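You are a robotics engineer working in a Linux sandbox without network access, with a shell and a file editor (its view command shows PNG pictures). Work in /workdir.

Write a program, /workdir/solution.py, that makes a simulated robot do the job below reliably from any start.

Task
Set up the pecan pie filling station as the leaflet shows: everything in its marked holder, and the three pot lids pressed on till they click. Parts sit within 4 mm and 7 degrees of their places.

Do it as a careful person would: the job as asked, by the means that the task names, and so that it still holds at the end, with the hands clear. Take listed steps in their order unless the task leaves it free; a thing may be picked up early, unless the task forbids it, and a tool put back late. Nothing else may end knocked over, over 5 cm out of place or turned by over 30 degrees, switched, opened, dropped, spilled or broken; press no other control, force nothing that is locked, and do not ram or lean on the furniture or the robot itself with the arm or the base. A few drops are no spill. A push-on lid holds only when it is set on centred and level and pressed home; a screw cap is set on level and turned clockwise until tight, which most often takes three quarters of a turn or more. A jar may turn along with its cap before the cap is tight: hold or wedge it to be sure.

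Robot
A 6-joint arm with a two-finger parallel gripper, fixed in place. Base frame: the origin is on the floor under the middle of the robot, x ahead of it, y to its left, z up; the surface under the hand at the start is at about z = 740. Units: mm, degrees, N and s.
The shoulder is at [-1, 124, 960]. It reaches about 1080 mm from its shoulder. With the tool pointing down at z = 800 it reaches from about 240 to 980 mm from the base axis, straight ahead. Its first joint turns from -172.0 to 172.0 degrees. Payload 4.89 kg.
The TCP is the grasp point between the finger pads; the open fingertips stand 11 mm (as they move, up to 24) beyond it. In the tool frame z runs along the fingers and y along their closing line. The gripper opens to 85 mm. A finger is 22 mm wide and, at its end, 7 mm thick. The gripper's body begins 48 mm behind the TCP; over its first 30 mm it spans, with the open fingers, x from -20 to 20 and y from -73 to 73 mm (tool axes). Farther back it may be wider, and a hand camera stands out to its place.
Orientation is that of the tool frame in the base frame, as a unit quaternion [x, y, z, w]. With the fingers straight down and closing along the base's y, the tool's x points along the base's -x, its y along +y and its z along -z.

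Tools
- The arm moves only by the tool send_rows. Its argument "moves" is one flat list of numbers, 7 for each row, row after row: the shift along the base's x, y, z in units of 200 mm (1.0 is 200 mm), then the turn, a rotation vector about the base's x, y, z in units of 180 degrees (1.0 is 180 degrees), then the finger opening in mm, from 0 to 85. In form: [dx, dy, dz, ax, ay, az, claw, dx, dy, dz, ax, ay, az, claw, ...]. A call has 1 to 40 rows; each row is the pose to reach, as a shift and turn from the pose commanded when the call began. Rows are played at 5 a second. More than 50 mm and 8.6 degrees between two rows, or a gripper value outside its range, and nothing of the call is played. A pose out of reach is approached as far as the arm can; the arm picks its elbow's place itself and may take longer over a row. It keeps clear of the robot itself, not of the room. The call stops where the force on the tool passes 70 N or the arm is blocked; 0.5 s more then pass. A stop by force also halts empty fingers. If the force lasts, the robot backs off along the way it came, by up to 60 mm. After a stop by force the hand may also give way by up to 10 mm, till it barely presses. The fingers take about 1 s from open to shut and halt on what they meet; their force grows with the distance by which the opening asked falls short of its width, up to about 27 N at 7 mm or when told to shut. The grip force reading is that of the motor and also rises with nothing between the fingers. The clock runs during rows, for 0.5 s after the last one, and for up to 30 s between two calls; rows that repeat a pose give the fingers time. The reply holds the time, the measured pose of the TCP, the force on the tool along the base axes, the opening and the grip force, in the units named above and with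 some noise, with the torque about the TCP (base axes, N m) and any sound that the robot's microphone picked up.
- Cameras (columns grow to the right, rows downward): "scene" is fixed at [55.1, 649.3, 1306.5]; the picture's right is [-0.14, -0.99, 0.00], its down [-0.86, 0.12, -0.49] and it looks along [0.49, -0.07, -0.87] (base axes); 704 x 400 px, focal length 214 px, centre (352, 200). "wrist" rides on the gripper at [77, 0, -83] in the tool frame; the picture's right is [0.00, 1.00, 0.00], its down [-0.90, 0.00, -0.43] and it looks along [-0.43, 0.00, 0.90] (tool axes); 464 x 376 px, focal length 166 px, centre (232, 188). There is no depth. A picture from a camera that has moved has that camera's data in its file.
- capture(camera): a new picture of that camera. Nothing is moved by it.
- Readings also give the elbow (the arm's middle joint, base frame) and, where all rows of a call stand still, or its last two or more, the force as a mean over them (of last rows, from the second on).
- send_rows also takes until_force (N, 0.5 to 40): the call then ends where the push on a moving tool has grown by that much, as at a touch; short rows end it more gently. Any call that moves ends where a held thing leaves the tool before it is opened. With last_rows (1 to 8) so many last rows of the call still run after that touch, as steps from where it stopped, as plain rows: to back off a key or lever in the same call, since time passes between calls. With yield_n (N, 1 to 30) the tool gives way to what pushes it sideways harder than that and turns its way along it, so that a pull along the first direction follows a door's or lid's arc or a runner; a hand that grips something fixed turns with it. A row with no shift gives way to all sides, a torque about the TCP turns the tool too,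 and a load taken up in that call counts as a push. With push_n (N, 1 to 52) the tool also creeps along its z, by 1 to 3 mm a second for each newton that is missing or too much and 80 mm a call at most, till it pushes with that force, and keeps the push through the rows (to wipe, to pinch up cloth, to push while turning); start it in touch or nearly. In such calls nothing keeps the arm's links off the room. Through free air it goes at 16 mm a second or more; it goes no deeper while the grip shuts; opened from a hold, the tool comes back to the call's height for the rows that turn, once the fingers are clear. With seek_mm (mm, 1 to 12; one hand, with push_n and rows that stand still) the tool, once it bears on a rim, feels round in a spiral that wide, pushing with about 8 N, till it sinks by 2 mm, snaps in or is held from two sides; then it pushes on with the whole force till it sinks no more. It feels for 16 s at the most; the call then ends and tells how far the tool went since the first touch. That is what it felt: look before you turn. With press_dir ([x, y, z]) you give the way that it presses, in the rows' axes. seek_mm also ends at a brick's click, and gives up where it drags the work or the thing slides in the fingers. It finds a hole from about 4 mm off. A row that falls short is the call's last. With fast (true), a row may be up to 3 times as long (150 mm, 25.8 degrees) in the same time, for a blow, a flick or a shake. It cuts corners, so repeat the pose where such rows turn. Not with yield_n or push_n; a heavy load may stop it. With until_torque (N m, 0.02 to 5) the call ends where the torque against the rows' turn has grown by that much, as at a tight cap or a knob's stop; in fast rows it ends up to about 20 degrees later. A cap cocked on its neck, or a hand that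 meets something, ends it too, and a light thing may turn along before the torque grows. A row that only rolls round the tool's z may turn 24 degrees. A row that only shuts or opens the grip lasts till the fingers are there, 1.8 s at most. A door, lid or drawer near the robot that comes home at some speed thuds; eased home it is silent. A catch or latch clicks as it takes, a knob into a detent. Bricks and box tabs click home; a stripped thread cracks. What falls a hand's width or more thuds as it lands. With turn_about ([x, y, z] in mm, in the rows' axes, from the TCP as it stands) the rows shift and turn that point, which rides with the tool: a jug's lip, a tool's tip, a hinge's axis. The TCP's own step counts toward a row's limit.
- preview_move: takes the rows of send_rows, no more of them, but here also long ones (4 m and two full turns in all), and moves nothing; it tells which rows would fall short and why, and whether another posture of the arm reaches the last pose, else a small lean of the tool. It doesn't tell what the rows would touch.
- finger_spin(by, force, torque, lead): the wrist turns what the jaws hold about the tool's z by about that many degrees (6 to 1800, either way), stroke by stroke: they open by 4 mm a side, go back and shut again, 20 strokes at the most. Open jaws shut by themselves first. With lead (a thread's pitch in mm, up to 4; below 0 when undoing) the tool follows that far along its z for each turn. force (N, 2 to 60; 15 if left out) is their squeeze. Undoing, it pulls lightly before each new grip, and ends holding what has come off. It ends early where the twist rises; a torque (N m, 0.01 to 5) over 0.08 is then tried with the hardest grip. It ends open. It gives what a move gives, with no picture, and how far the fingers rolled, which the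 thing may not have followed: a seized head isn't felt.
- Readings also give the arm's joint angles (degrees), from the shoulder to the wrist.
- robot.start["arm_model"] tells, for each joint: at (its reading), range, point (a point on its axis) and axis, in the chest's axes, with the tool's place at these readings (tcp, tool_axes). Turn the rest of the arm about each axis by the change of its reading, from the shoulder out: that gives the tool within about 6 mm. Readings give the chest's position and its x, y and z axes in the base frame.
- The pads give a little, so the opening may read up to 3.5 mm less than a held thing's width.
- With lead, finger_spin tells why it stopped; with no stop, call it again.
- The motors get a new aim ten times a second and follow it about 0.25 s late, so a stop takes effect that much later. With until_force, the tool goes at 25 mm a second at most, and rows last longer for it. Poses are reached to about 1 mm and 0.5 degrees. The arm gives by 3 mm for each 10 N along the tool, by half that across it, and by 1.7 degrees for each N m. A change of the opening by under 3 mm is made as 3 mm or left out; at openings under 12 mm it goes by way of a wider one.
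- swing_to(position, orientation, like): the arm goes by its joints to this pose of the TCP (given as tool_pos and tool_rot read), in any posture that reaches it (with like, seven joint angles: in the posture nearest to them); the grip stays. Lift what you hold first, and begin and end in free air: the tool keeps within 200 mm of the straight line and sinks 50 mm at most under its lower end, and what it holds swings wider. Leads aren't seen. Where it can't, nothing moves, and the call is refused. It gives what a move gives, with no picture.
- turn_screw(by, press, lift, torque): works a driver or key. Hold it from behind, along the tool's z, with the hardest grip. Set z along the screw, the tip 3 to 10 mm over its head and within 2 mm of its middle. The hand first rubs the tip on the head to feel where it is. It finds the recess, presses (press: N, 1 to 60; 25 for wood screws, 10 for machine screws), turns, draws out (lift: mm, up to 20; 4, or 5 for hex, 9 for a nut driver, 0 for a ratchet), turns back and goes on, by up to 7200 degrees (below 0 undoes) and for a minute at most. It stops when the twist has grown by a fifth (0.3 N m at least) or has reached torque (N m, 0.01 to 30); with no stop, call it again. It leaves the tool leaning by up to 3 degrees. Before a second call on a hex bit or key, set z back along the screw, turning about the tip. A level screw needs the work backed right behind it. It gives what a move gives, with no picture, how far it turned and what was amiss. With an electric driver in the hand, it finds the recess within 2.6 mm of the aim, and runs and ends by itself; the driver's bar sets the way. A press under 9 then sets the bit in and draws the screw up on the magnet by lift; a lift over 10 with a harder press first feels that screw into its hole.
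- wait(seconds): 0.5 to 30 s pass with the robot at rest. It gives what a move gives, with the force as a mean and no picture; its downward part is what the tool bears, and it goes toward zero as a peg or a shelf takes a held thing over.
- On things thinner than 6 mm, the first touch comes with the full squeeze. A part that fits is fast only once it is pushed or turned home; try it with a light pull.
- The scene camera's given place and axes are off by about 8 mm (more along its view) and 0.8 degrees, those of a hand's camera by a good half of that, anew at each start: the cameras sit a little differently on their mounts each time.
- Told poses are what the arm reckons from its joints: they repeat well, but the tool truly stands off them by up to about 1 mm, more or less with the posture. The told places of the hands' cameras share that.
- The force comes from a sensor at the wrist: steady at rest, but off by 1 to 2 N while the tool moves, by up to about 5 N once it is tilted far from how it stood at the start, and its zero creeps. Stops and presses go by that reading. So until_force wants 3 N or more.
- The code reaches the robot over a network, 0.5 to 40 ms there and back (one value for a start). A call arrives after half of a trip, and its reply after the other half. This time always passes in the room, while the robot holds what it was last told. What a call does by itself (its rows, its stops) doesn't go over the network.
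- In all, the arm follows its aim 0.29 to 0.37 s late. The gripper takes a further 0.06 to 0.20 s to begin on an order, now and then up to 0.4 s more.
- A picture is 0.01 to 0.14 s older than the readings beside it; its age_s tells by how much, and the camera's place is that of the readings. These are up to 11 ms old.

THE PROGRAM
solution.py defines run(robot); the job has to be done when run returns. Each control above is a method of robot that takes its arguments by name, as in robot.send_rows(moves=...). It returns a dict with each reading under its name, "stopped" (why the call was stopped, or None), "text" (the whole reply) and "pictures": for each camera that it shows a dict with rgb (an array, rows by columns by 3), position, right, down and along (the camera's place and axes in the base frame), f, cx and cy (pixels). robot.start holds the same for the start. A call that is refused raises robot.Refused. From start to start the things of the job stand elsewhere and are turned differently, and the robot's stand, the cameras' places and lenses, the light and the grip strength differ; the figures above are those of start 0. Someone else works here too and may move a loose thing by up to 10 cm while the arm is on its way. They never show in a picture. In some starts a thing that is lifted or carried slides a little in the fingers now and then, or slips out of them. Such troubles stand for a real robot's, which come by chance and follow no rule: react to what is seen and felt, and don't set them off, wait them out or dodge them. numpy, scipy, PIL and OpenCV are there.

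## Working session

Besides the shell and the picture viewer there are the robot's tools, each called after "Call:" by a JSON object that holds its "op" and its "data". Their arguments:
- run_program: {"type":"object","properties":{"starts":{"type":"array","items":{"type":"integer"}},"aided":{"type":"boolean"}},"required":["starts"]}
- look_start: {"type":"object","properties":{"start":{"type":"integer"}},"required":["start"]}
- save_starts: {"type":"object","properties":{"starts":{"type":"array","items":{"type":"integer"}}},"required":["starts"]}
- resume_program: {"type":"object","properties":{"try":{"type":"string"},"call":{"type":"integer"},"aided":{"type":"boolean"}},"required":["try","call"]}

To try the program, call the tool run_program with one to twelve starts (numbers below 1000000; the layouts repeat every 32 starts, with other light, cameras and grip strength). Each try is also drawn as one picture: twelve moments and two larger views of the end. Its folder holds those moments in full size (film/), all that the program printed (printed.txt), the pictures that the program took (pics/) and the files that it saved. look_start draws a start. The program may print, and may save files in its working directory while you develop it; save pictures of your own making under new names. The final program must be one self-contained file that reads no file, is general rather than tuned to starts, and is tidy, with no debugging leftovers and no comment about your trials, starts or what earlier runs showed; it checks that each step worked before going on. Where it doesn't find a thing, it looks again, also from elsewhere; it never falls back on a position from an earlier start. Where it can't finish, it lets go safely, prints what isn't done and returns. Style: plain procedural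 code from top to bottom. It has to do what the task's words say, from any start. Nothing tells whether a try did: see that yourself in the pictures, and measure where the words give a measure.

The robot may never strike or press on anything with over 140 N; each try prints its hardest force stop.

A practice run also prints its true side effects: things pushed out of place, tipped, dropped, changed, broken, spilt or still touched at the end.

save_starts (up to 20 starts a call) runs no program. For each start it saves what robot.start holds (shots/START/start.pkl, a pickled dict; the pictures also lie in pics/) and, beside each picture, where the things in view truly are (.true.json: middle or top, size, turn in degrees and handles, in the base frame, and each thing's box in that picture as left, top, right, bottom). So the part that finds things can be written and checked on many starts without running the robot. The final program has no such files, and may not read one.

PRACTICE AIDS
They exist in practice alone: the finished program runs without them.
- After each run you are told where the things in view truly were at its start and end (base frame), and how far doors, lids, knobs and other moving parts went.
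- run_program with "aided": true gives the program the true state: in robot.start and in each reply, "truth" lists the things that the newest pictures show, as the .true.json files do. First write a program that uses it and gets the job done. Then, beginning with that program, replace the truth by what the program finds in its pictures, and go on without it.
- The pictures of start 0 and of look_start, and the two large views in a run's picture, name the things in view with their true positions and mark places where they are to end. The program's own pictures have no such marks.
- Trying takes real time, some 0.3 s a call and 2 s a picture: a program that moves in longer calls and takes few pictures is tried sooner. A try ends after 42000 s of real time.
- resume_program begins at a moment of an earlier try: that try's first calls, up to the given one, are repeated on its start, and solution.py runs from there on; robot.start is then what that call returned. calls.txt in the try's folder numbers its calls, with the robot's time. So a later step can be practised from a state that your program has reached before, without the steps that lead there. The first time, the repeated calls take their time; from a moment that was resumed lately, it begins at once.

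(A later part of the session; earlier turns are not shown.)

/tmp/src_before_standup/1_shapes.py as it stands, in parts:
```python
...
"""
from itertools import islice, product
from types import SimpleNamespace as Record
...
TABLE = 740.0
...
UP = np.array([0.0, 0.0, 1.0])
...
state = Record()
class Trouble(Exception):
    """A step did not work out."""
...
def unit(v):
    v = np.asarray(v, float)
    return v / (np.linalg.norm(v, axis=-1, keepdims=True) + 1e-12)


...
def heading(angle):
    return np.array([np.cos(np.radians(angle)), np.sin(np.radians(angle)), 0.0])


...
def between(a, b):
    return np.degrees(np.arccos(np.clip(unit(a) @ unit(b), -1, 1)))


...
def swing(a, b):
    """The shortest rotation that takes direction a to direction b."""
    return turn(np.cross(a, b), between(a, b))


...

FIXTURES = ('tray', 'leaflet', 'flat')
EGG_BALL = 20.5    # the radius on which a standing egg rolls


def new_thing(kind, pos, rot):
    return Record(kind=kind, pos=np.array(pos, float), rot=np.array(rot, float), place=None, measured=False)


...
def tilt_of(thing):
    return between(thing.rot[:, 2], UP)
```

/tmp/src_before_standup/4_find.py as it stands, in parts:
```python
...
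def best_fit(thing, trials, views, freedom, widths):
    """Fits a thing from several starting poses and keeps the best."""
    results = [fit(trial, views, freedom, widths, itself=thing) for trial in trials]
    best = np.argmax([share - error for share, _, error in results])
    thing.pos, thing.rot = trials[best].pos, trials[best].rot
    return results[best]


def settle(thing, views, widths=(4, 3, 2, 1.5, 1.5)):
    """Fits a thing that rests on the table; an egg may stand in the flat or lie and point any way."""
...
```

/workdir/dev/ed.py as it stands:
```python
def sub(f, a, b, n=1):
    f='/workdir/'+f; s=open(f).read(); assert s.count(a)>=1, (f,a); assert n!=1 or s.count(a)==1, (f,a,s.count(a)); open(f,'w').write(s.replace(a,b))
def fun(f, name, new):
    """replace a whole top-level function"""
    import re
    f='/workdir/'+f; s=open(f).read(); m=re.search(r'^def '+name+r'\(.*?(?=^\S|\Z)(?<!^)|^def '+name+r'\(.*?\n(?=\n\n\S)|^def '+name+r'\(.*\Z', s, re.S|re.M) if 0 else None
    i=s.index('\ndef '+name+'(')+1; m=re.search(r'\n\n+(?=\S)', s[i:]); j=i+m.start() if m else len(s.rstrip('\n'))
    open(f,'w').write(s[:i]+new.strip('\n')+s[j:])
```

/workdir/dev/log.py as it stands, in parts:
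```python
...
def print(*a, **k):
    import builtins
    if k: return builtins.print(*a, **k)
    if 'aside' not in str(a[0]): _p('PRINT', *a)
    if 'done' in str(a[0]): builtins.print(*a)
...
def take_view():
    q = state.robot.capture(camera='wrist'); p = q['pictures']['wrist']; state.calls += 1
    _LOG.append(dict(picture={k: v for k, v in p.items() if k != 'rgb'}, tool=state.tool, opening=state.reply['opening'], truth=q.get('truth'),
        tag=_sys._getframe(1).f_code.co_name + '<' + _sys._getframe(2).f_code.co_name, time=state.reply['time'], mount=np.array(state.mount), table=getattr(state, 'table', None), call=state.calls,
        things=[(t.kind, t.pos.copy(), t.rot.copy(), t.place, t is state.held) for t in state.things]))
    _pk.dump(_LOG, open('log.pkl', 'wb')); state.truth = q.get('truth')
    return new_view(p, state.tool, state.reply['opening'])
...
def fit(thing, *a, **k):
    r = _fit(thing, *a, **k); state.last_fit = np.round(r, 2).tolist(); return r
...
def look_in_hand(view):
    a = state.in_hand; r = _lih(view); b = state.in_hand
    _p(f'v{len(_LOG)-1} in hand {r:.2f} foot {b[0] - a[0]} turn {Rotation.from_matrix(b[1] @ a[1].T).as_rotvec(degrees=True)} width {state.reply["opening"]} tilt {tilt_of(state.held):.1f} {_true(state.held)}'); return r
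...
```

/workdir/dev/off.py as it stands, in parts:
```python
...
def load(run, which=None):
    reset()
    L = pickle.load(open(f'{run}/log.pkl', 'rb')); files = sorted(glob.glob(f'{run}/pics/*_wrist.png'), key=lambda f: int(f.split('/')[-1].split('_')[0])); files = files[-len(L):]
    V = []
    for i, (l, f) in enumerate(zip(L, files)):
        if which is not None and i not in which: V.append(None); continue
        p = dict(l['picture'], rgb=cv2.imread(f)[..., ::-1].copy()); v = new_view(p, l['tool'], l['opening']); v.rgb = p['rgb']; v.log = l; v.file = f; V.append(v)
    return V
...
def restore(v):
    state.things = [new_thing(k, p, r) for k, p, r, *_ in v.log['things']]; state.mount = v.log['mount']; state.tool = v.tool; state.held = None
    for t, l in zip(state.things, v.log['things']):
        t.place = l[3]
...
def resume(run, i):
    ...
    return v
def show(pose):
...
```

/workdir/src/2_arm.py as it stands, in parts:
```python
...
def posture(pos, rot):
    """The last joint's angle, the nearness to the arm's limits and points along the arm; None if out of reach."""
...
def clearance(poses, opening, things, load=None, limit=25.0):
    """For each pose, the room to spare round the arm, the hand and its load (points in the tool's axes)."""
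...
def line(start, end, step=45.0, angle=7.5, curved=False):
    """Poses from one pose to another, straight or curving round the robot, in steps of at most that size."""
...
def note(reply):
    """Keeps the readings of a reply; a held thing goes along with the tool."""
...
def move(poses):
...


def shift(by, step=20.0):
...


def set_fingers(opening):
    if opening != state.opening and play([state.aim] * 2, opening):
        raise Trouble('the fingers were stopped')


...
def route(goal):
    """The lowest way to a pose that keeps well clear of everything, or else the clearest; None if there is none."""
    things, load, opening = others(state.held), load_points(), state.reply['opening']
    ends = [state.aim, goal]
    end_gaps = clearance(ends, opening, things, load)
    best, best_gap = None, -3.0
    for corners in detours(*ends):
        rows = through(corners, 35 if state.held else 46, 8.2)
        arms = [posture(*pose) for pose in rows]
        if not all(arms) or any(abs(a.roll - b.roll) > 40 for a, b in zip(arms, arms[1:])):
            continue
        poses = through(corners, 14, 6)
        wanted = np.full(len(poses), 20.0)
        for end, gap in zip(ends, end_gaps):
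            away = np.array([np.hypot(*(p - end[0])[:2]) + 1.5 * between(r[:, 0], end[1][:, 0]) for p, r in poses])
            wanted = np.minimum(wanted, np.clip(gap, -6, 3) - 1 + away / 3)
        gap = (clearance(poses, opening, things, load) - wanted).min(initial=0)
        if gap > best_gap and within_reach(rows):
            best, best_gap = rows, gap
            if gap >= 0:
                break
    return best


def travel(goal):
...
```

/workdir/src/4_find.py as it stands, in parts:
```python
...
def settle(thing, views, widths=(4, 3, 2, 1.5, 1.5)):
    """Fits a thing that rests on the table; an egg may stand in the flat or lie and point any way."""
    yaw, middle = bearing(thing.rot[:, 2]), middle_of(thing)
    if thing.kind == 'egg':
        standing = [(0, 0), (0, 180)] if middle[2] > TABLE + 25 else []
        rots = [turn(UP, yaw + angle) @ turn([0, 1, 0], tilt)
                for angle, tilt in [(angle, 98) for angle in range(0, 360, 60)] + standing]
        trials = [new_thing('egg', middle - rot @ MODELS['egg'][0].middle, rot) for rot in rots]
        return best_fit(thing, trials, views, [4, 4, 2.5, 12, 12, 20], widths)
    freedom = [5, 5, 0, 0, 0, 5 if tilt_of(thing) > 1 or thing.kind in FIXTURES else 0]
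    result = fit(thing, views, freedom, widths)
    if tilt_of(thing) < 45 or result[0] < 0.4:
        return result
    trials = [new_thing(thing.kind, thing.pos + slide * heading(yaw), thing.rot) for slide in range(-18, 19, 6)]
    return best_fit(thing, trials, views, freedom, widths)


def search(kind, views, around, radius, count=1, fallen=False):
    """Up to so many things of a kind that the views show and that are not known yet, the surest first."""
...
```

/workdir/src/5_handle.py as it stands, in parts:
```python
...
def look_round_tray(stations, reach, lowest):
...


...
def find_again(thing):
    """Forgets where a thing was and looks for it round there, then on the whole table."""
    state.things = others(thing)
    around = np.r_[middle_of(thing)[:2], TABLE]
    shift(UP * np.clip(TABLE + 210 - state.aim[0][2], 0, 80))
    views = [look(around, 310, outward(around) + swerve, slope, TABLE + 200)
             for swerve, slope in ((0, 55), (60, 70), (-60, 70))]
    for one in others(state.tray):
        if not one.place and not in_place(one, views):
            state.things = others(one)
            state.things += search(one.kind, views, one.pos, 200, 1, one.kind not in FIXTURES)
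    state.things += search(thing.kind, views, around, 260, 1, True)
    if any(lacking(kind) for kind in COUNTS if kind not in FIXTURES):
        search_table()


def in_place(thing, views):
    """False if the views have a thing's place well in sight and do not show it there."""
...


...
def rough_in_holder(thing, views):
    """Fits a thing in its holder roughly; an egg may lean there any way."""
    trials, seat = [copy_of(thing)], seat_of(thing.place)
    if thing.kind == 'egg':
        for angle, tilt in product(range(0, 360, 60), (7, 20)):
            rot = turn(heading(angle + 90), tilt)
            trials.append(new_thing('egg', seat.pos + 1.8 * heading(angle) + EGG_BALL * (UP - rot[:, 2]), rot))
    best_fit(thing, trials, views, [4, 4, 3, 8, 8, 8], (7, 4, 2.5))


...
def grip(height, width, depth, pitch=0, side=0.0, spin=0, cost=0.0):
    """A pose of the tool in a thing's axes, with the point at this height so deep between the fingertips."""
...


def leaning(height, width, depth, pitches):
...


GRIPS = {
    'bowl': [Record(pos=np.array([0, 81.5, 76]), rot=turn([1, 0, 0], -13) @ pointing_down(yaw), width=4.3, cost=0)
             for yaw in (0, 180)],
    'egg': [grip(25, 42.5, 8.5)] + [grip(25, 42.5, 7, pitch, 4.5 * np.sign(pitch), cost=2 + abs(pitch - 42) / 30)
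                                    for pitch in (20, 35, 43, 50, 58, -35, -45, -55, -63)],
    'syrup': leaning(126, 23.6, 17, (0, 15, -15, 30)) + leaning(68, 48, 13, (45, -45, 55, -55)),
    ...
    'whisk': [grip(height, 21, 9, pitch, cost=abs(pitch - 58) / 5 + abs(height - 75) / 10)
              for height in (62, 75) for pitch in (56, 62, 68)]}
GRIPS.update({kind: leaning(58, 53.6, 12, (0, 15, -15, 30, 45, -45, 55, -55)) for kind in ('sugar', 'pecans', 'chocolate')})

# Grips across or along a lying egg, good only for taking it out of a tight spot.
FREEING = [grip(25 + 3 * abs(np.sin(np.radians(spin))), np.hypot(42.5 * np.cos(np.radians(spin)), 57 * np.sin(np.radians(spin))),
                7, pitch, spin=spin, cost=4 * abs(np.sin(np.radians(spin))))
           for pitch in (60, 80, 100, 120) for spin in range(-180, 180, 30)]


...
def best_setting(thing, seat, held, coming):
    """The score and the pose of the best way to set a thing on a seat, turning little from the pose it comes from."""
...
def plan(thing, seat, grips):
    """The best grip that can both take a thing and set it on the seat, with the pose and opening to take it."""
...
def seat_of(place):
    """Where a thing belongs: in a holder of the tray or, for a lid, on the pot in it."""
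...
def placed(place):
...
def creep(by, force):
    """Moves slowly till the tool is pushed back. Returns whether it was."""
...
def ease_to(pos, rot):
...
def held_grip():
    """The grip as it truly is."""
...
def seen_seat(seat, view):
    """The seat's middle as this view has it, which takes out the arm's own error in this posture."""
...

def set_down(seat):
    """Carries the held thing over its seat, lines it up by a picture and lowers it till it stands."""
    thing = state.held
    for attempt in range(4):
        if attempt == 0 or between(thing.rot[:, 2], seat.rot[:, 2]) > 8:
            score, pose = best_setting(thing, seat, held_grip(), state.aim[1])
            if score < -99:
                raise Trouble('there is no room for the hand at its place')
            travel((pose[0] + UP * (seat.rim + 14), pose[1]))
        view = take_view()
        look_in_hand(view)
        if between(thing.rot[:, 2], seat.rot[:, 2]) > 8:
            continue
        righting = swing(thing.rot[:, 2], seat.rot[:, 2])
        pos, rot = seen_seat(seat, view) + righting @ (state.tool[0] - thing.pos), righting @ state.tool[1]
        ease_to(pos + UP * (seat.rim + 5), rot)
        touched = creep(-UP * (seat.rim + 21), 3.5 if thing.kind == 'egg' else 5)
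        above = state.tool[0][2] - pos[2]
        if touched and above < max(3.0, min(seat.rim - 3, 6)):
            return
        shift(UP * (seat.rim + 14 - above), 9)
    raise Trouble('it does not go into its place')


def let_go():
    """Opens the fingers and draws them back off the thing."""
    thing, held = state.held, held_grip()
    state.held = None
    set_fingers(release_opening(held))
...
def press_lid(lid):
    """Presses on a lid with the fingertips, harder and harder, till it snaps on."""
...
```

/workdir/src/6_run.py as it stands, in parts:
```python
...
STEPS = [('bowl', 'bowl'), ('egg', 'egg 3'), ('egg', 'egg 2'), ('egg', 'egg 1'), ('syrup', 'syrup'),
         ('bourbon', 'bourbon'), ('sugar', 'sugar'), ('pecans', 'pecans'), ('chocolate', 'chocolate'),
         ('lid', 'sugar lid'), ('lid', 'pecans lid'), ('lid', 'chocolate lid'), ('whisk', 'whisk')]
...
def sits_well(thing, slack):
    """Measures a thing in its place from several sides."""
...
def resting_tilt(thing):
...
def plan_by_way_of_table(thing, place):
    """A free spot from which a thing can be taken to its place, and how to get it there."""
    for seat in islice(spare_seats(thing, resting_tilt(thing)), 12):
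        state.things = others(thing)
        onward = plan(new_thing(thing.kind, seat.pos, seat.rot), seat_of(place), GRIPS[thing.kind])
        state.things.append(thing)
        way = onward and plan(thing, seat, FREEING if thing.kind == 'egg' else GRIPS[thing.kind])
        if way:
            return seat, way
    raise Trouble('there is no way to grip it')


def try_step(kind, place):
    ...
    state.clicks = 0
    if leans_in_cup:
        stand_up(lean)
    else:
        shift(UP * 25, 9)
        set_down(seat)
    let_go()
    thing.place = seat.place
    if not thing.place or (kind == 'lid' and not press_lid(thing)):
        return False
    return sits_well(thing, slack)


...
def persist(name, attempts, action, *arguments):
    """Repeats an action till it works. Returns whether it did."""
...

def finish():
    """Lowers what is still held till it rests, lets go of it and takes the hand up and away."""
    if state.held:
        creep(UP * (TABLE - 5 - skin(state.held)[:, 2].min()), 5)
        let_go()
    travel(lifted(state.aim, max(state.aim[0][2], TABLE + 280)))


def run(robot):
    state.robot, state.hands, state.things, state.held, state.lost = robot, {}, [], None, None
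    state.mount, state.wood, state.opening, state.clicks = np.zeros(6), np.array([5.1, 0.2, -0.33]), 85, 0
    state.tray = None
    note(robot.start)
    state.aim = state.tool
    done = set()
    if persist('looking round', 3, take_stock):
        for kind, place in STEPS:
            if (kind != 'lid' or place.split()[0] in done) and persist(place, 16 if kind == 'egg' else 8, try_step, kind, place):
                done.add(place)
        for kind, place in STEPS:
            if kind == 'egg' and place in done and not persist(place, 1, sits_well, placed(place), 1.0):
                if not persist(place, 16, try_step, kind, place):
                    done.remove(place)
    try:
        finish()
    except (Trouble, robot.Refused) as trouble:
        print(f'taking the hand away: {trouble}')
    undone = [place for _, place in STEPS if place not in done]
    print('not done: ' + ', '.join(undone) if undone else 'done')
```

```bash
cd /workdir && cat > /tmp/e.py <<'E'
exec(open('/workdir/dev/ed.py').read())
sub('src/4_find.py','''    return best_fit(thing, trials, views, freedom, widths)


def search''','''    return best_fit(thing, trials, views, [5, 5, 1, 1, 1, 5], widths)


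def search''')
sub('src/4_find.py','''    freedom = [5, 5, 0, 0, 0, 5 if tilt_of(thing) > 1 or thing.kind in FIXTURES else 0]
    result = fit(thing, views, freedom, widths)
''','''    result = fit(thing, views, [5, 5, 0, 0, 0, 5 if tilt_of(thing) > 1 or thing.kind in FIXTURES else 0], widths)
''')
sub('src/1_shapes.py','from itertools import islice, product','from itertools import islice, product, takewhile')
sub('src/1_shapes.py','''EGG_BALL = 20.5    # the radius on which a standing egg rolls
''','')
sub('src/5_handle.py','''            trials.append(new_thing('egg', seat.pos + 1.8 * heading(angle) + EGG_BALL * (UP - rot[:, 2]), rot))''',
'''            trials.append(new_thing('egg', seat.pos + 2.6 * heading(angle) + 28.6 * (UP - rot[:, 2]), rot))''')
sub('src/2_arm.py','''def set_fingers(''','''def rise(height):
    """Goes straight up to a height, as far as the arm can."""
    pos, rot = state.aim
    if height > pos[2]:
        move(list(takewhile(lambda pose: posture(*pose), line(state.aim, (np.r_[pos[:2], height], rot), step=20))))


def set_fingers(''')
sub('src/2_arm.py','''        gap = (clearance(poses, opening, things, load) - wanted).min(initial=0)''',
'''        gaps = clearance(poses, opening, things, load)
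        gap = (gaps - wanted)[gaps > -999].min(initial=0)''')
f='src/5_handle.py'
sub(f,'''    shift(UP * np.clip(TABLE + 210 - state.aim[0][2], 0, 80))''','''    rise(min(TABLE + 210, state.aim[0][2] + 80))''')
sub(f,'''# Grips across or along a lying egg, good only for taking it out of a tight spot.
FREEING = [grip(25 + 3 * abs(np.sin(np.radians(spin))), np.hypot(42.5 * np.cos(np.radians(spin)), 57 * np.sin(np.radians(spin))),
                7, pitch, spin=spin, cost=4 * abs(np.sin(np.radians(spin))))
           for pitch in (60, 80, 100, 120) for spin in range(-180, 180, 30)]
''','''# Grips across a lying thing, or even along an egg, good only for taking it out of an awkward spot.
ACROSS = (60, 80, 100, 120, -60, -80, -100, -120)
FREEING = {'syrup': leaning(55, 48, 12, ACROSS), 'bourbon': leaning(45, 33.5, 8, ACROSS),
           'whisk': leaning(75, 21, 7, ACROSS), **{kind: leaning(42, 53.6, 12, ACROSS) for kind in POTS},
           'egg': [grip(25 + 3 * abs(y), np.hypot(42.5 * x, 57 * y), 7, pitch, spin=spin, cost=4 * abs(y))
                   for pitch in ACROSS[:4] for spin in range(-180, 180, 30) for x, y, _ in [heading(spin)]]}
''')
sub(f,'''              for height in (62, 75) for pitch in (56, 62, 68)]}
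GRIPS.update({kind: leaning(58, 53.6, 12, (0, 15, -15, 30, 45, -45, 55, -55)) for kind in ('sugar', 'pecans', 'chocolate')})
''','''              for height in (62, 75) for pitch in (56, 62, 68)],
    **{kind: leaning(58, 53.6, 12, (0, 15, -15, 30, 45, -45, 55, -55)) for kind in POTS}}
''')
sub('src/1_shapes.py',"FIXTURES = ('tray', 'leaflet', 'flat')\n","FIXTURES = ('tray', 'leaflet', 'flat')\nPOTS = ('sugar', 'pecans', 'chocolate')\n")
fun(f,'set_down','''
def set_down(seat):
    """Carries the held thing over its seat, lines it up by a picture and lowers it till it stands."""
    thing, nudge = state.held, np.zeros(3)
    for attempt in range(6):
        if attempt == 0 or between(thing.rot[:, 2], seat.rot[:, 2]) > 8:
            score, pose = best_setting(thing, seat, held_grip(), state.aim[1])
            if score < -99:
                raise Trouble('there is no room for the hand at its place')
            travel((pose[0] + UP * (seat.rim + 14), pose[1]))
        view = take_view()
        look_in_hand(view)
        if between(thing.rot[:, 2], seat.rot[:, 2]) > 8:
            continue
        righting = swing(thing.rot[:, 2], seat.rot[:, 2])
        pos, rot = seen_seat(seat, view) + nudge + righting @ (state.tool[0] - thing.pos), righting @ state.tool[1]
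        ease_to(pos + UP * (seat.rim + 5), rot)
        unloaded = np.array(state.reply['wrist_force'])
        touched = creep(-UP * (seat.rim + 21), 3.5 if thing.kind == 'egg' else 5)
        above = state.tool[0][2] - pos[2]
        if touched and above < max(3.0, min(seat.rim - 3, 6)):
            return
        # A thing that lands on the holder's rim is pushed toward the holder's middle.
        push = (state.reply['wrist_force'] - unloaded) * [1, 1, 0]
        nudge = nudge + unit(push) if np.linalg.norm(push) > 0.8 else 1.5 * heading(120 * attempt)
        shift(UP * (seat.rim + 14 - above), 9)
    raise Trouble('it does not go into its place')
''')
f='src/6_run.py'
sub(f,'''        way = onward and plan(thing, seat, FREEING if thing.kind == 'egg' else GRIPS[thing.kind])''',
'''        way = onward and plan(thing, seat, FREEING[thing.kind] if resting_tilt(thing) else GRIPS[thing.kind])''')
sub(f,'''    if not thing.place or (kind == 'lid' and not press_lid(thing)):
        return False
    return sits_well(thing, slack)''','''    return bool(thing.place) and (press_lid(thing) if kind == 'lid' else sits_well(thing, slack))''')
sub(f,'''def finish():''','''def inspect(done):
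    """Looks at the station again and strikes off what has moved since it was set down, as an egg may."""
    views = look_round_tray([(-60, -20, 50, 55), (60, -20, -50, 55)], 300, TABLE + 260)
    for kind, place in STEPS:
        thing = placed(place)
        if place in done and kind != 'lid':
            if not (thing and (kind != 'egg' and in_place(thing, views) or sits_well(thing, 1))):
                done.remove(place)
    return True


def finish():''')
fun(f,'run','''
def run(robot):
    state.robot, state.hands, state.things, state.tray, state.held, state.lost = robot, {}, [], None, None, None
    state.mount, state.wood, state.opening, state.clicks = np.zeros(6), np.array([5.1, 0.2, -0.33]), 85, 0
    note(robot.start)
    state.aim = state.tool
    done = set()
    for _ in range(3 if persist('looking round', 3, take_stock) else 0):
        for kind, place in STEPS:
            if place not in done and (kind != 'lid' or place.split()[0] in done):
                if persist(place, 16 if kind == 'egg' else 8, try_step, kind, place):
                    done.add(place)
        persist('looking it over', 2, inspect, done)
        if len(done) == len(STEPS):
            break
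    try:
        finish()
    except (Trouble, robot.Refused) as trouble:
        print(f'taking the hand away: {trouble}')
    undone = [place for _, place in STEPS if place not in done]
    print('not done: ' + ', '.join(undone) if undone else 'done')
''')
E
python3 /tmp/e.py && dev/mk.sh dev/log.py && cat > /tmp/q.py <<'E'
exec(open('/workdir/dev/off.py').read())
for run,idx in (('runs/024_start76',[186,187]),('runs/024_start66',[172,173]),('runs/024_start75',[92,93]),('runs/024_start75',[81,82])):
    V=load(run,idx); v0=V[idx[0]]; restore(v0); w=[t for t in state.things if t.kind=='whisk'][0]; views=[V[i] for i in idx]
    p0=w.pos.copy(); print(settle(w,views,(6,4,2.5,1.5)), fit(w,views,[4,4,3,8,8,8],(5,3,2,1.5,1.5)), w.pos-p0)
v=resume('runs/024_start67',102); t=[t for t in state.things if t.kind=='pecans'][0]; print(t.pos,t.rot[:,2])
t0=time.time(); print(plan(t,seat_of('pecans'),GRIPS['pecans'])); seat,way=plan_by_way_of_table(t,'pecans'); print(seat.pos,seat.rot[:,2],show(way.pose),time.time()-t0)
E
python3 /tmp/q.py; grep -n "pecans" runs/024_start67/trace.txt | cut -c1-190 | head -12; cat dev/det.py
```

```text
1533 solution.py
(np.float64(0.8714389255341579), np.float64(239.14055276431193), np.float64(0.20669431829736298)) (np.float64(0.8607830506783399), np.float64(240.06477464257804), np.float64(0.20295477075096027)) [-0.09  0.27 -2.09]
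(np.float64(0.8647771670843131), np.float64(253.63696454328624), np.float64(0.22027362315500662)) (np.float64(0.8613578748039257), np.float64(253.89078954631128), np.float64(0.21916761671525675)) [ 0.22  1.23 -1.89]
(np.float64(0.8093163756759294), np.float64(243.25330822281103), np.float64(0.2140860353018139)) (np.float64(0.8103648747710547), np.float64(243.26178358772793), np.float64(0.20970884723313393)) [ 0.51  0.51 -1.22]
(np.float64(0.876701053726151), np.float64(243.62296711849916), np.float64(0.1902017231643218)) (np.float64(0.8797226614447032), np.float64(243.66797205839043), np.float64(0.1884247676043477)) [-0.74  0.15 -1.19]
[851.86 260.32 767.  ] [0.98 0.22 0.  ]
None
[891.76 273.43 767.  ] [-0.95 -0.31  0.  ] [891. 269. 775.] tilt 10 toward -5 yaw -5 roll -4 0.23507189750671387
178: 802.5 c420 v97 still_there pecans True [0.83, 115.35, 0.3] [true-me [-0.2 -0.   0. ] tilt 0] 
179: 810.8 c424 v97 pick_up pecans True score 57 beta 0 tilt 0 open 69 width 54.1 grip 41.0 
181: 813.1 c425 PRINT pecans: it slipped out of the fingers
182: 826.4 c433 v100 search pecans [(0.34, [893.0, 270.0, 767.0], 90)] 
183: 826.4 c433 v100 find_again pecans 
184: 833.5 c437 v102 look_closely pecans [0.89, 213.43, 0.24] [893.  270.  767.2] tilt 90.2 az 13 [true-me [-0.   0.  -0.2] tilt 90] 
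185: 833.5 c437 PRINT pecans: there is no way to grip it
186: 841.9 c441 v104 look_closely pecans [0.88, 214.7, 0.23] [893.  269.5 767.6] tilt 90.1 az 13 [true-me [ 0.   0.5 -0.6] tilt 90] 
187: 841.9 c441 PRINT pecans: there is no way to grip it
188: 850.3 c445 v106 look_closely pecans [0.89, 213.12, 0.23] [893.1 269.8 767.3] tilt 90.1 az 13 [true-me [-0.1  0.2 -0.3] tilt 90] 
189: 850.3 c445 PRINT pecans: there is no way to grip it
190: 858.6 c449 v108 look_closely pecans [0.88, 213.01, 0.24] [893.  269.9 767.2] tilt 90.0 az 13 [true-me [-0.   0.1 -0.2] tilt 90] 
"""detection regression: det.py runs..."""
exec(open('/workdir/dev/off.py').read())
def one(run):
    V = load(run, range(7))[:7]; state.tool = V[-1].tool
    state.table = find_table(V[:1]); t0 = time.time()
    state.tray = search('tray', V[:1], np.r_[AXIS[:2], TABLE] + 600 * heading(25), 650)[0]; state.things = [state.tray]
    calibrate(V); state.table = find_table(V)
    for kind, count in COUNTS.items(): state.things += search(kind, V, state.tray.pos, 800, count)
    T = truth0(run); out = []
    for kind in COUNTS:
        tr = [x for x in T if NAMES[kind] in x['name']]; mine = [t for t in state.things if t.kind == kind]
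        if len(mine) < COUNTS[kind]: out.append(f'{kind} MISSING')
        for t in mine:
            m = t.pos + 113.5 * t.rot[:, 2] if kind == 'whisk' else middle_of(t)
            if not tr: continue
            x = min(tr, key=lambda x: np.linalg.norm((m - x['centre'])[:2])); d = np.linalg.norm((m - x['centre'])[:2])
            if d > (30 if kind == 'leaflet' else 3.5) or t.merit < (.45 if kind == 'whisk' else .25) or (kind == 'egg' and abs(tilt_of(t) - x['tilt']) > 20): out.append(f"{kind} d{d:.0f} m{t.merit:.2f} tilt {tilt_of(t):.0f}/{x['tilt']}")
    return f'{run[5:]} {time.time() - t0:.0f}s ' + '; '.join(out)
from multiprocessing import Pool
with Pool(2) as p:
    for r in p.imap(one, sys.argv[1:]): print(r, flush=True)
```

```bash
cd /workdir && time python3 dev/det.py runs/024_start{56,66,67,71,72,74,75,76} runs/020_start{32,33,36,38,41,47,51} 2>&1 | tail -20
```

```text
024_start56 30s 
024_start66 20s sugar d1 m0.16 tilt 0/0
024_start67 25s 
024_start71 26s 
024_start72 24s 
024_start74 29s 
024_start75 24s 
024_start76 25s 
020_start32 31s 
020_start33 28s 
020_start36 27s 
020_start38 33s flat d0 m0.23 tilt 0/0
020_start41 26s egg d2 m0.49 tilt 151/2
020_start47 27s 
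020_start51 25s 
real	3m24.203s
user	6m37.225s
sys	0m3.420s
```

Call:
{"op": "run_program", "data": {"starts": [13,14,16,17,18,21,22,23], "aided": true}}

```text
start 13: the program ran to its end; ended at 1134 s after 807 calls; force stops 0; side effects: none; picture: runs/027_start13/film.png
truly, at the start (base frame, mm): filling station tray middle [529.0, 465.0, 763.0], turned -48.0 degrees; small mixing bowl middle [305.0, 780.0, 778.0], turned 84.0 degrees; brown egg middle [123.0, 702.0, 759.0], turned 38.0 degrees; brown egg middle [291.0, 512.0, 760.0], turned 145.0 degrees; brown egg middle [42.0, 613.0, 760.0], turned -158.0 degrees; sugar pot middle [980.0, 214.0, 782.0], turned -113.0 degrees; pecan pot middle [847.0, 61.0, 782.0], turned 37.0 degrees; chocolate chip pot middle [879.0, 180.0, 782.0], turned 34.0 degrees; corn syrup bottle middle [664.0, 155.0, 807.0], turned -68.0 degrees; bourbon bottle middle [750.0, 291.0, 796.0], turned 109.0 degrees; short whisk middle [390.0, 324.0, 759.0], turned -49.0 degrees; pot lid middle [709.0, -3.0, 747.0], turned -113.0 degrees; pot lid middle [897.0, 358.0, 747.0], turned -4.0 degrees; pot lid middle [540.0, 185.0, 747.0], turned 150.0 degrees
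truly, at the end (base frame, mm): filling station tray middle [529.0, 465.0, 763.0], turned -48.0 degrees; small mixing bowl middle [473.0, 562.0, 789.0], turned 85.0 degrees; brown egg middle [483.0, 397.0, 779.0], turned 112.0 degrees; brown egg middle [534.0, 339.0, 779.0], turned 37.0 degrees; brown egg middle [586.0, 283.0, 779.0], turned 141.0 degrees; sugar pot middle [537.0, 448.0, 793.0], turned 143.0 degrees; pecan pot middle [589.0, 390.0, 793.0], turned 37.0 degrees; chocolate chip pot middle [639.0, 333.0, 793.0], turned 49.0 degrees; corn syrup bottle middle [621.0, 479.0, 818.0], turned -68.0 degrees; bourbon bottle middle [681.0, 412.0, 807.0], turned 109.0 degrees; short whisk middle [345.0, 539.0, 865.0], turned -30.0 degrees; pot lid middle [537.0, 448.0, 834.0], turned -40.0 degrees; pot lid middle [589.0, 390.0, 834.0], turned -4.0 degrees; pot lid middle [639.0, 333.0, 834.0], turned 149.0 degrees; leaflet middle [765.0, 632.0, 873.0], turned -36.0 degrees
done

start 14: the program ran to its end; ended at 854 s after 605 calls; force stops 0; side effects: none; picture: runs/027_start14/film.png
truly, at the start (base frame, mm): filling station tray middle [477.0, 460.0, 763.0], turned -45.0 degrees; small mixing bowl middle [293.0, 772.0, 778.0], turned 144.0 degrees; brown egg middle [-20.0, 709.0, 759.0], turned -70.0 degrees; brown egg middle [182.0, 500.0, 759.0], turned 41.0 degrees; brown egg middle [270.0, 634.0, 760.0], turned -66.0 degrees; sugar pot middle [764.0, 544.0, 782.0], turned 47.0 degrees; pecan pot middle [825.0, 191.0, 782.0], turned -141.0 degrees; chocolate chip pot middle [856.0, 425.0, 782.0], turned 93.0 degrees; corn syrup bottle middle [718.0, 239.0, 807.0], turned 120.0 degrees; bourbon bottle middle [768.0,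 66.0, 796.0], turned -171.0 degrees; short whisk middle [301.0, 396.0, 759.0], turned -48.0 degrees; pot lid middle [471.0, 211.0, 747.0], turned -161.0 degrees; pot lid middle [621.0, 185.0, 747.0], turned -160.0 degrees; pot lid middle [707.0, -2.0, 747.0], turned -67.0 degrees
truly, at the end (base frame, mm): filling station tray middle [477.0, 460.0, 763.0], turned -45.0 degrees; small mixing bowl middle [419.0, 555.0, 789.0], turned 144.0 degrees; brown egg middle [543.0, 285.0, 779.0], turned -156.0 degrees; brown egg middle [436.0, 392.0, 779.0], turned 155.0 degrees; brown egg middle [489.0, 334.0, 779.0], turned 93.0 degrees; sugar pot middle [487.0, 445.0, 793.0], turned 63.0 degrees; pecan pot middle [541.0, 391.0, 793.0], turned -126.0 degrees; chocolate chip pot middle [596.0, 335.0, 793.0], turned 93.0 degrees; corn syrup bottle middle [568.0, 481.0, 818.0], turned 120.0 degrees; bourbon bottle middle [631.0, 416.0, 807.0], turned -171.0 degrees; short whisk middle [290.0, 524.0, 865.0], turned -29.0 degrees; pot lid middle [596.0, 335.0, 834.0], turned -161.0 degrees; pot lid middle [487.0, 445.0, 834.0], turned -85.0 degrees; pot lid middle [541.0, 391.0, 834.0], turned -67.0 degrees
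done

start 16: the program ran to its end; ended at 921 s after 658 calls; force stops 0; side effects: none; picture: runs/027_start16/film.png
truly, at the start (base frame, mm): filling station tray middle [365.0, 482.0, 763.0], turned -54.0 degrees; small mixing bowl middle [171.0, 826.0, 778.0], turned 84.0 degrees; brown egg middle [-59.0, 636.0, 761.0], turned 105.0 degrees; brown egg middle [121.0, 453.0, 759.0], turned 70.0 degrees; brown egg middle [-126.0, 727.0, 760.0], turned -73.0 degrees; sugar pot middle [672.0, 354.0, 782.0], turned 8.0 degrees; pecan pot middle [567.0, 160.0, 782.0], turned 32.0 degrees; chocolate chip pot middle [631.0, 54.0, 782.0], turned -145.0 degrees; corn syrup bottle middle [482.0, 46.0, 807.0], turned -8.0 degrees; bourbon bottle middle [771.0, 281.0, 796.0], turned 82.0 degrees; short whisk middle [219.0, 333.0, 759.0], turned -47.0 degrees; pot lid middle [398.0, 140.0, 747.0], turned 159.0 degrees; pot lid middle [596.0, 258.0, 747.0], turned -138.0 degrees; pot lid middle [698.0, 248.0, 747.0], turned 50.0 degrees; leaflet middle [580.0, 712.0, 873.0], turned -41.0 degrees
truly, at the end (base frame, mm): filling station tray middle [365.0, 482.0, 763.0], turned -54.0 degrees; small mixing bowl middle [317.0, 586.0, 789.0], turned 83.0 degrees; brown egg middle [313.0, 421.0, 779.0], turned 90.0 degrees; brown egg middle [355.0, 356.0, 779.0], turned 99.0 degrees; brown egg middle [402.0, 298.0, 779.0], turned 179.0 degrees; sugar pot middle [371.0, 465.0, 793.0], turned 68.0 degrees; pecan pot middle [416.0, 402.0, 793.0], turned 33.0 degrees; chocolate chip pot middle [462.0, 340.0, 793.0], turned -144.0 degrees; corn syrup bottle middle [457.0, 487.0, 818.0], turned -8.0 degrees; bourbon bottle middle [510.0, 415.0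, 807.0], turned 82.0 degrees; short whisk middle [190.0, 575.0, 865.0], turned -15.0 degrees; pot lid middle [371.0, 465.0, 834.0], turned -141.0 degrees; pot lid middle [416.0, 402.0, 834.0], turned -138.0 degrees; pot lid middle [462.0, 340.0, 834.0], turned 50.0 degrees; leaflet middle [580.0, 712.0, 873.0], turned -41.0 degrees
done

start 17: the program ran to its end; ended at 1007 s after 688 calls; force stops 0; side effects: none; picture: runs/027_start17/film.png
truly, at the start (base frame, mm): filling station tray middle [490.0, 417.0, 763.0], turned -42.0 degrees; small mixing bowl middle [247.0, 754.0, 778.0], turned -101.0 degrees; brown egg middle [-24.0, 648.0, 760.0], turned -87.0 degrees; brown egg middle [253.0, 381.0, 759.0], turned 11.0 degrees; brown egg middle [141.0, 473.0, 760.0], turned -70.0 degrees; sugar pot middle [618.0, 80.0, 782.0], turned -162.0 degrees; pecan pot middle [673.0, 213.0, 782.0], turned -70.0 degrees; chocolate chip pot middle [895.0, 4.0, 782.0], turned -2.0 degrees; corn syrup bottle middle [684.0, -13.0, 807.0], turned 69.0 degrees; bourbon bottle middle [773.0, 337.0, 796.0], turned 54.0 degrees; short whisk middle [378.0, 257.0, 759.0], turned -52.0 degrees; pot lid middle [520.0, 122.0, 747.0], turned -72.0 degrees; pot lid middle [901.0, 312.0, 747.0], turned 28.0 degrees; pot lid middle [775.0, 188.0, 747.0], turned 115.0 degrees; egg flat middle [160.0, 587.0, 749.0], turned -55.0 degrees
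truly, at the end (base frame, mm): filling station tray middle [490.0, 417.0, 763.0], turned -43.0 degrees; small mixing bowl middle [425.0, 509.0, 789.0], turned -100.0 degrees; brown egg middle [560.0, 242.0, 779.0], turned -31.0 degrees; brown egg middle [504.0, 295.0, 779.0], turned -9.0 degrees; brown egg middle [452.0, 347.0, 779.0], turned 178.0 degrees; sugar pot middle [501.0, 402.0, 793.0], turned 108.0 degrees; pecan pot middle [558.0, 349.0, 793.0], turned -55.0 degrees; chocolate chip pot middle [615.0, 297.0, 793.0], turned 28.0 degrees; corn syrup bottle middle [580.0, 440.0, 818.0], turned 68.0 degrees; bourbon bottle middle [646.0, 381.0, 807.0], turned 54.0 degrees; short whisk middle [300.0, 472.0, 865.0], turned -29.0 degrees; pot lid middle [501.0, 402.0, 834.0], turned 5.0 degrees; pot lid middle [615.0, 297.0, 834.0], turned 28.0 degrees; pot lid middle [558.0, 349.0, 834.0], turned 115.0 degrees; leaflet middle [713.0, 604.0, 873.0], turned -43.0 degrees
done

start 18: the program ran to its end; ended at 962 s after 1078 calls; force stops 0; side effects: none; picture: runs/027_start18/film.png
truly, at the start (base frame, mm): filling station tray middle [474.0, 485.0, 763.0], turned -50.0 degrees; small mixing bowl middle [258.0, 806.0, 778.0], turned 130.0 degrees; brown egg middle [145.0, 487.0, 760.0], turned -49.0 degrees; brown egg middle [26.0, 809.0, 759.0], turned 157.0 degrees; brown egg middle [199.0, 418.0, 760.0], turned -101.0 degrees; sugar pot middle [738.0, 315.0, 782.0], turned -173.0 degrees; pecan pot middle [558.0, 196.0, 782.0], turned 45.0 degrees; chocolate chip pot middle [773.0, 183.0, 782.0], turned -83.0 degrees; corn syrup bottle middle [811.0, 61.0, 807.0], turned 113.0 degrees; bourbon bottle middle [660.0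, 258.0, 796.0], turned -139.0 degrees; short whisk middle [384.0, 300.0, 759.0], turned -39.0 degrees; pot lid middle [680.0, 81.0, 747.0], turned 28.0 degrees; pot lid middle [567.0, 90.0, 747.0], turned -141.0 degrees; pot lid middle [845.0, 242.0, 747.0], turned -46.0 degrees; egg flat middle [104.0, 599.0, 749.0], turned -44.0 degrees
truly, at the end (base frame, mm): filling station tray middle [474.0, 485.0, 763.0], turned -50.0 degrees; small mixing bowl middle [420.0, 586.0, 789.0], turned 128.0 degrees; brown egg middle [421.0, 419.0, 779.0], turned -146.0 degrees; brown egg middle [470.0, 361.0, 779.0], turned 2.0 degrees; brown egg middle [520.0, 304.0, 779.0], turned -94.0 degrees; pecan pot middle [531.0, 409.0, 793.0], turned 45.0 degrees; chocolate chip pot middle [579.0, 349.0, 793.0], turned -83.0 degrees; corn syrup bottle middle [565.0, 496.0, 818.0], turned 117.0 degrees; bourbon bottle middle [622.0, 427.0, 807.0], turned -139.0 degrees; short whisk middle [292.0, 566.0, 865.0], turned -30.0 degrees; pot lid middle [531.0, 409.0, 834.0], turned 28.0 degrees; pot lid middle [482.0, 468.0, 834.0], turned -66.0 degrees; pot lid middle [579.0, 349.0, 834.0], turned -46.0 degrees; leaflet middle [714.0, 648.0, 873.0], turned -49.0 degrees; egg flat middle [104.0, 599.0, 749.0], turned -44.0 degrees
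done

start 21: the program ran to its end; ended at 1149 s after 773 calls; force stops 0; side effects: none; picture: runs/027_start21/film.png
truly, at the start (base frame, mm): filling station tray middle [635.0, 50.0, 763.0], turned -90.0 degrees; small mixing bowl middle [688.0, 466.0, 778.0], turned -125.0 degrees; brown egg middle [556.0, 577.0, 759.0], turned 91.0 degrees; brown egg middle [421.0, 436.0, 759.0], turned 6.0 degrees; brown egg middle [681.0, 329.0, 759.0], turned 96.0 degrees; sugar pot middle [728.0, -437.0, 782.0], turned 121.0 degrees; pecan pot middle [456.0, -345.0, 782.0], turned 140.0 degrees; chocolate chip pot middle [611.0, -299.0, 782.0], turned 96.0 degrees; corn syrup bottle middle [406.0, -211.0, 807.0], turned 65.0 degrees; bourbon bottle middle [591.0, -463.0, 796.0], turned -148.0 degrees; short whisk middle [457.0, -16.0, 759.0], turned -81.0 degrees; pot lid middle [873.0, -261.0, 747.0], turned -152.0 degrees; pot lid middle [505.0, -243.0, 747.0], turned -89.0 degrees; pot lid middle [503.0, -443.0, 747.0], turned -44.0 degrees
truly, at the end (base frame, mm): filling station tray middle [635.0, 50.0, 763.0], turned -90.0 degrees; small mixing bowl middle [657.0, 162.0, 789.0], turned -124.0 degrees; brown egg middle [555.0, -47.0, 779.0], turned -52.0 degrees; brown egg middle [557.0, 33.0, 779.0], turned 65.0 degrees; brown egg middle [553.0, -120.0, 779.0], turned -123.0 degrees; sugar pot middle [630.0, 31.0, 793.0], turned 143.0 degrees; pecan pot middle [630.0, -46.0, 793.0], turned 156.0 degrees; chocolate chip pot middle [630.0, -122.0, 793.0], turned 111.0 degrees; corn syrup bottle middle [712.0, 0.0, 818.0], turned 65.0 degrees; bourbon bottle middle [714.0, -89.0, 807.0], turned -148.0 degrees; short whisk middle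 [547.0, 228.0, 865.0], turned -75.0 degrees; pot lid middle [630.0, -122.0, 834.0], turned -152.0 degrees; pot lid middle [630.0, -46.0, 834.0], turned -90.0 degrees; pot lid middle [630.0, 31.0, 834.0], turned 29.0 degrees; leaflet middle [954.0, 100.0, 873.0], turned -96.0 degrees
done

start 22: the program ran to its end; ended at 1150 s after 856 calls; force stops 0; side effects: none; picture: runs/027_start22/film.png
truly, at the start (base frame, mm): filling station tray middle [473.0, 441.0, 763.0], turned -47.0 degrees; small mixing bowl middle [336.0, 798.0, 778.0], turned 168.0 degrees; brown egg middle [168.0, 724.0, 759.0], turned -152.0 degrees; brown egg middle [44.0, 526.0, 759.0], turned -12.0 degrees; brown egg middle [292.0, 424.0, 759.0], turned 105.0 degrees; sugar pot middle [796.0, 82.0, 782.0], turned 102.0 degrees; pecan pot middle [757.0, 315.0, 782.0], turned 133.0 degrees; chocolate chip pot middle [716.0, -42.0, 782.0], turned 17.0 degrees; corn syrup bottle middle [644.0, 211.0, 807.0], turned 151.0 degrees; bourbon bottle middle [860.0, 312.0, 796.0], turned -101.0 degrees; short whisk middle [366.0, 271.0, 759.0], turned -43.0 degrees; pot lid middle [505.0, 137.0, 747.0], turned 111.0 degrees; pot lid middle [635.0, 110.0, 747.0], turned 141.0 degrees; pot lid middle [616.0, 12.0, 747.0], turned 124.0 degrees; egg flat middle [103.0, 598.0, 749.0], turned -45.0 degrees; leaflet middle [718.0, 628.0, 873.0], turned -36.0 degrees
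truly, at the end (base frame, mm): filling station tray middle [473.0, 441.0, 763.0], turned -47.0 degrees; small mixing bowl middle [413.0, 538.0, 789.0], turned 168.0 degrees; brown egg middle [533.0, 262.0, 779.0], turned -162.0 degrees; brown egg middle [476.0, 319.0, 779.0], turned -10.0 degrees; sugar pot middle [482.0, 424.0, 793.0], turned -3.0 degrees; pecan pot middle [533.0, 368.0, 793.0], turned 133.0 degrees; chocolate chip pot middle [586.0, 312.0, 793.0], turned 17.0 degrees; corn syrup bottle middle [564.0, 457.0, 818.0], turned 152.0 degrees; bourbon bottle middle [625.0, 391.0, 807.0], turned -101.0 degrees; short whisk middle [287.0, 512.0, 865.0], turned -30.0 degrees; pot lid middle [482.0, 424.0, 834.0], turned -174.0 degrees; pot lid middle [533.0, 368.0, 834.0], turned 140.0 degrees; pot lid middle [586.0, 312.0, 834.0], turned 124.0 degrees; leaflet middle [718.0, 628.0, 873.0], turned -36.0 degrees
done

start 23: the program ran to its end; ended at 2271 s after 1573 calls; force stops 0; side effects: none; picture: runs/027_start23/film.png
truly, at the start (base frame, mm): filling station tray middle [404.0, 489.0, 763.0], turned -42.0 degrees; small mixing bowl middle [201.0, 781.0, 778.0], turned -44.0 degrees; brown egg middle [15.0, 620.0, 759.0], turned -161.0 degrees; brown egg middle [63.0, 537.0, 759.0], turned -105.0 degrees; brown egg middle [-67.0, 741.0, 760.0], turned 131.0 degrees; sugar pot middle [514.0, 213.0, 782.0], turned -53.0 degrees; pecan pot middle [812.0, 431.0, 782.0], turned 107.0 degrees; chocolate chip pot middle [761.0, 138.0, 782.0], turned 19.0 degrees; corn syrup bottle middle [773.0, 257.0, 807.0], turned -143.0 degrees; bourbon bottle middle [558.0, 147.0, 796.0], turned -112.0 degrees; short whisk middle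 [225.0, 404.0, 759.0], turned -48.0 degrees; pot lid middle [657.0, 331.0, 747.0], turned -135.0 degrees; pot lid middle [726.0, 5.0, 747.0], turned -95.0 degrees; pot lid middle [854.0, 197.0, 747.0], turned -163.0 degrees
truly, at the end (base frame, mm): filling station tray middle [404.0, 489.0, 763.0], turned -42.0 degrees; small mixing bowl middle [335.0, 579.0, 789.0], turned -45.0 degrees; brown egg middle [367.0, 418.0, 779.0], turned 164.0 degrees; brown egg middle [424.0, 364.0, 779.0], turned -10.0 degrees; brown egg middle [482.0, 317.0, 779.0], turned 85.0 degrees; sugar pot middle [415.0, 472.0, 793.0], turned -39.0 degrees; pecan pot middle [471.0, 422.0, 793.0], turned 107.0 degrees; chocolate chip pot middle [529.0, 370.0, 793.0], turned 34.0 degrees; corn syrup bottle middle [494.0, 514.0, 818.0], turned -143.0 degrees; bourbon bottle middle [561.0, 455.0, 807.0], turned -112.0 degrees; short whisk middle [213.0, 542.0, 865.0], turned 100.0 degrees; pot lid middle [471.0, 422.0, 834.0], turned -135.0 degrees; pot lid middle [415.0, 472.0, 834.0], turned -41.0 degrees; pot lid middle [529.0, 370.0, 834.0], turned -161.0 degrees; leaflet middle [628.0, 697.0, 873.0], turned -55.0 degrees
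done
```

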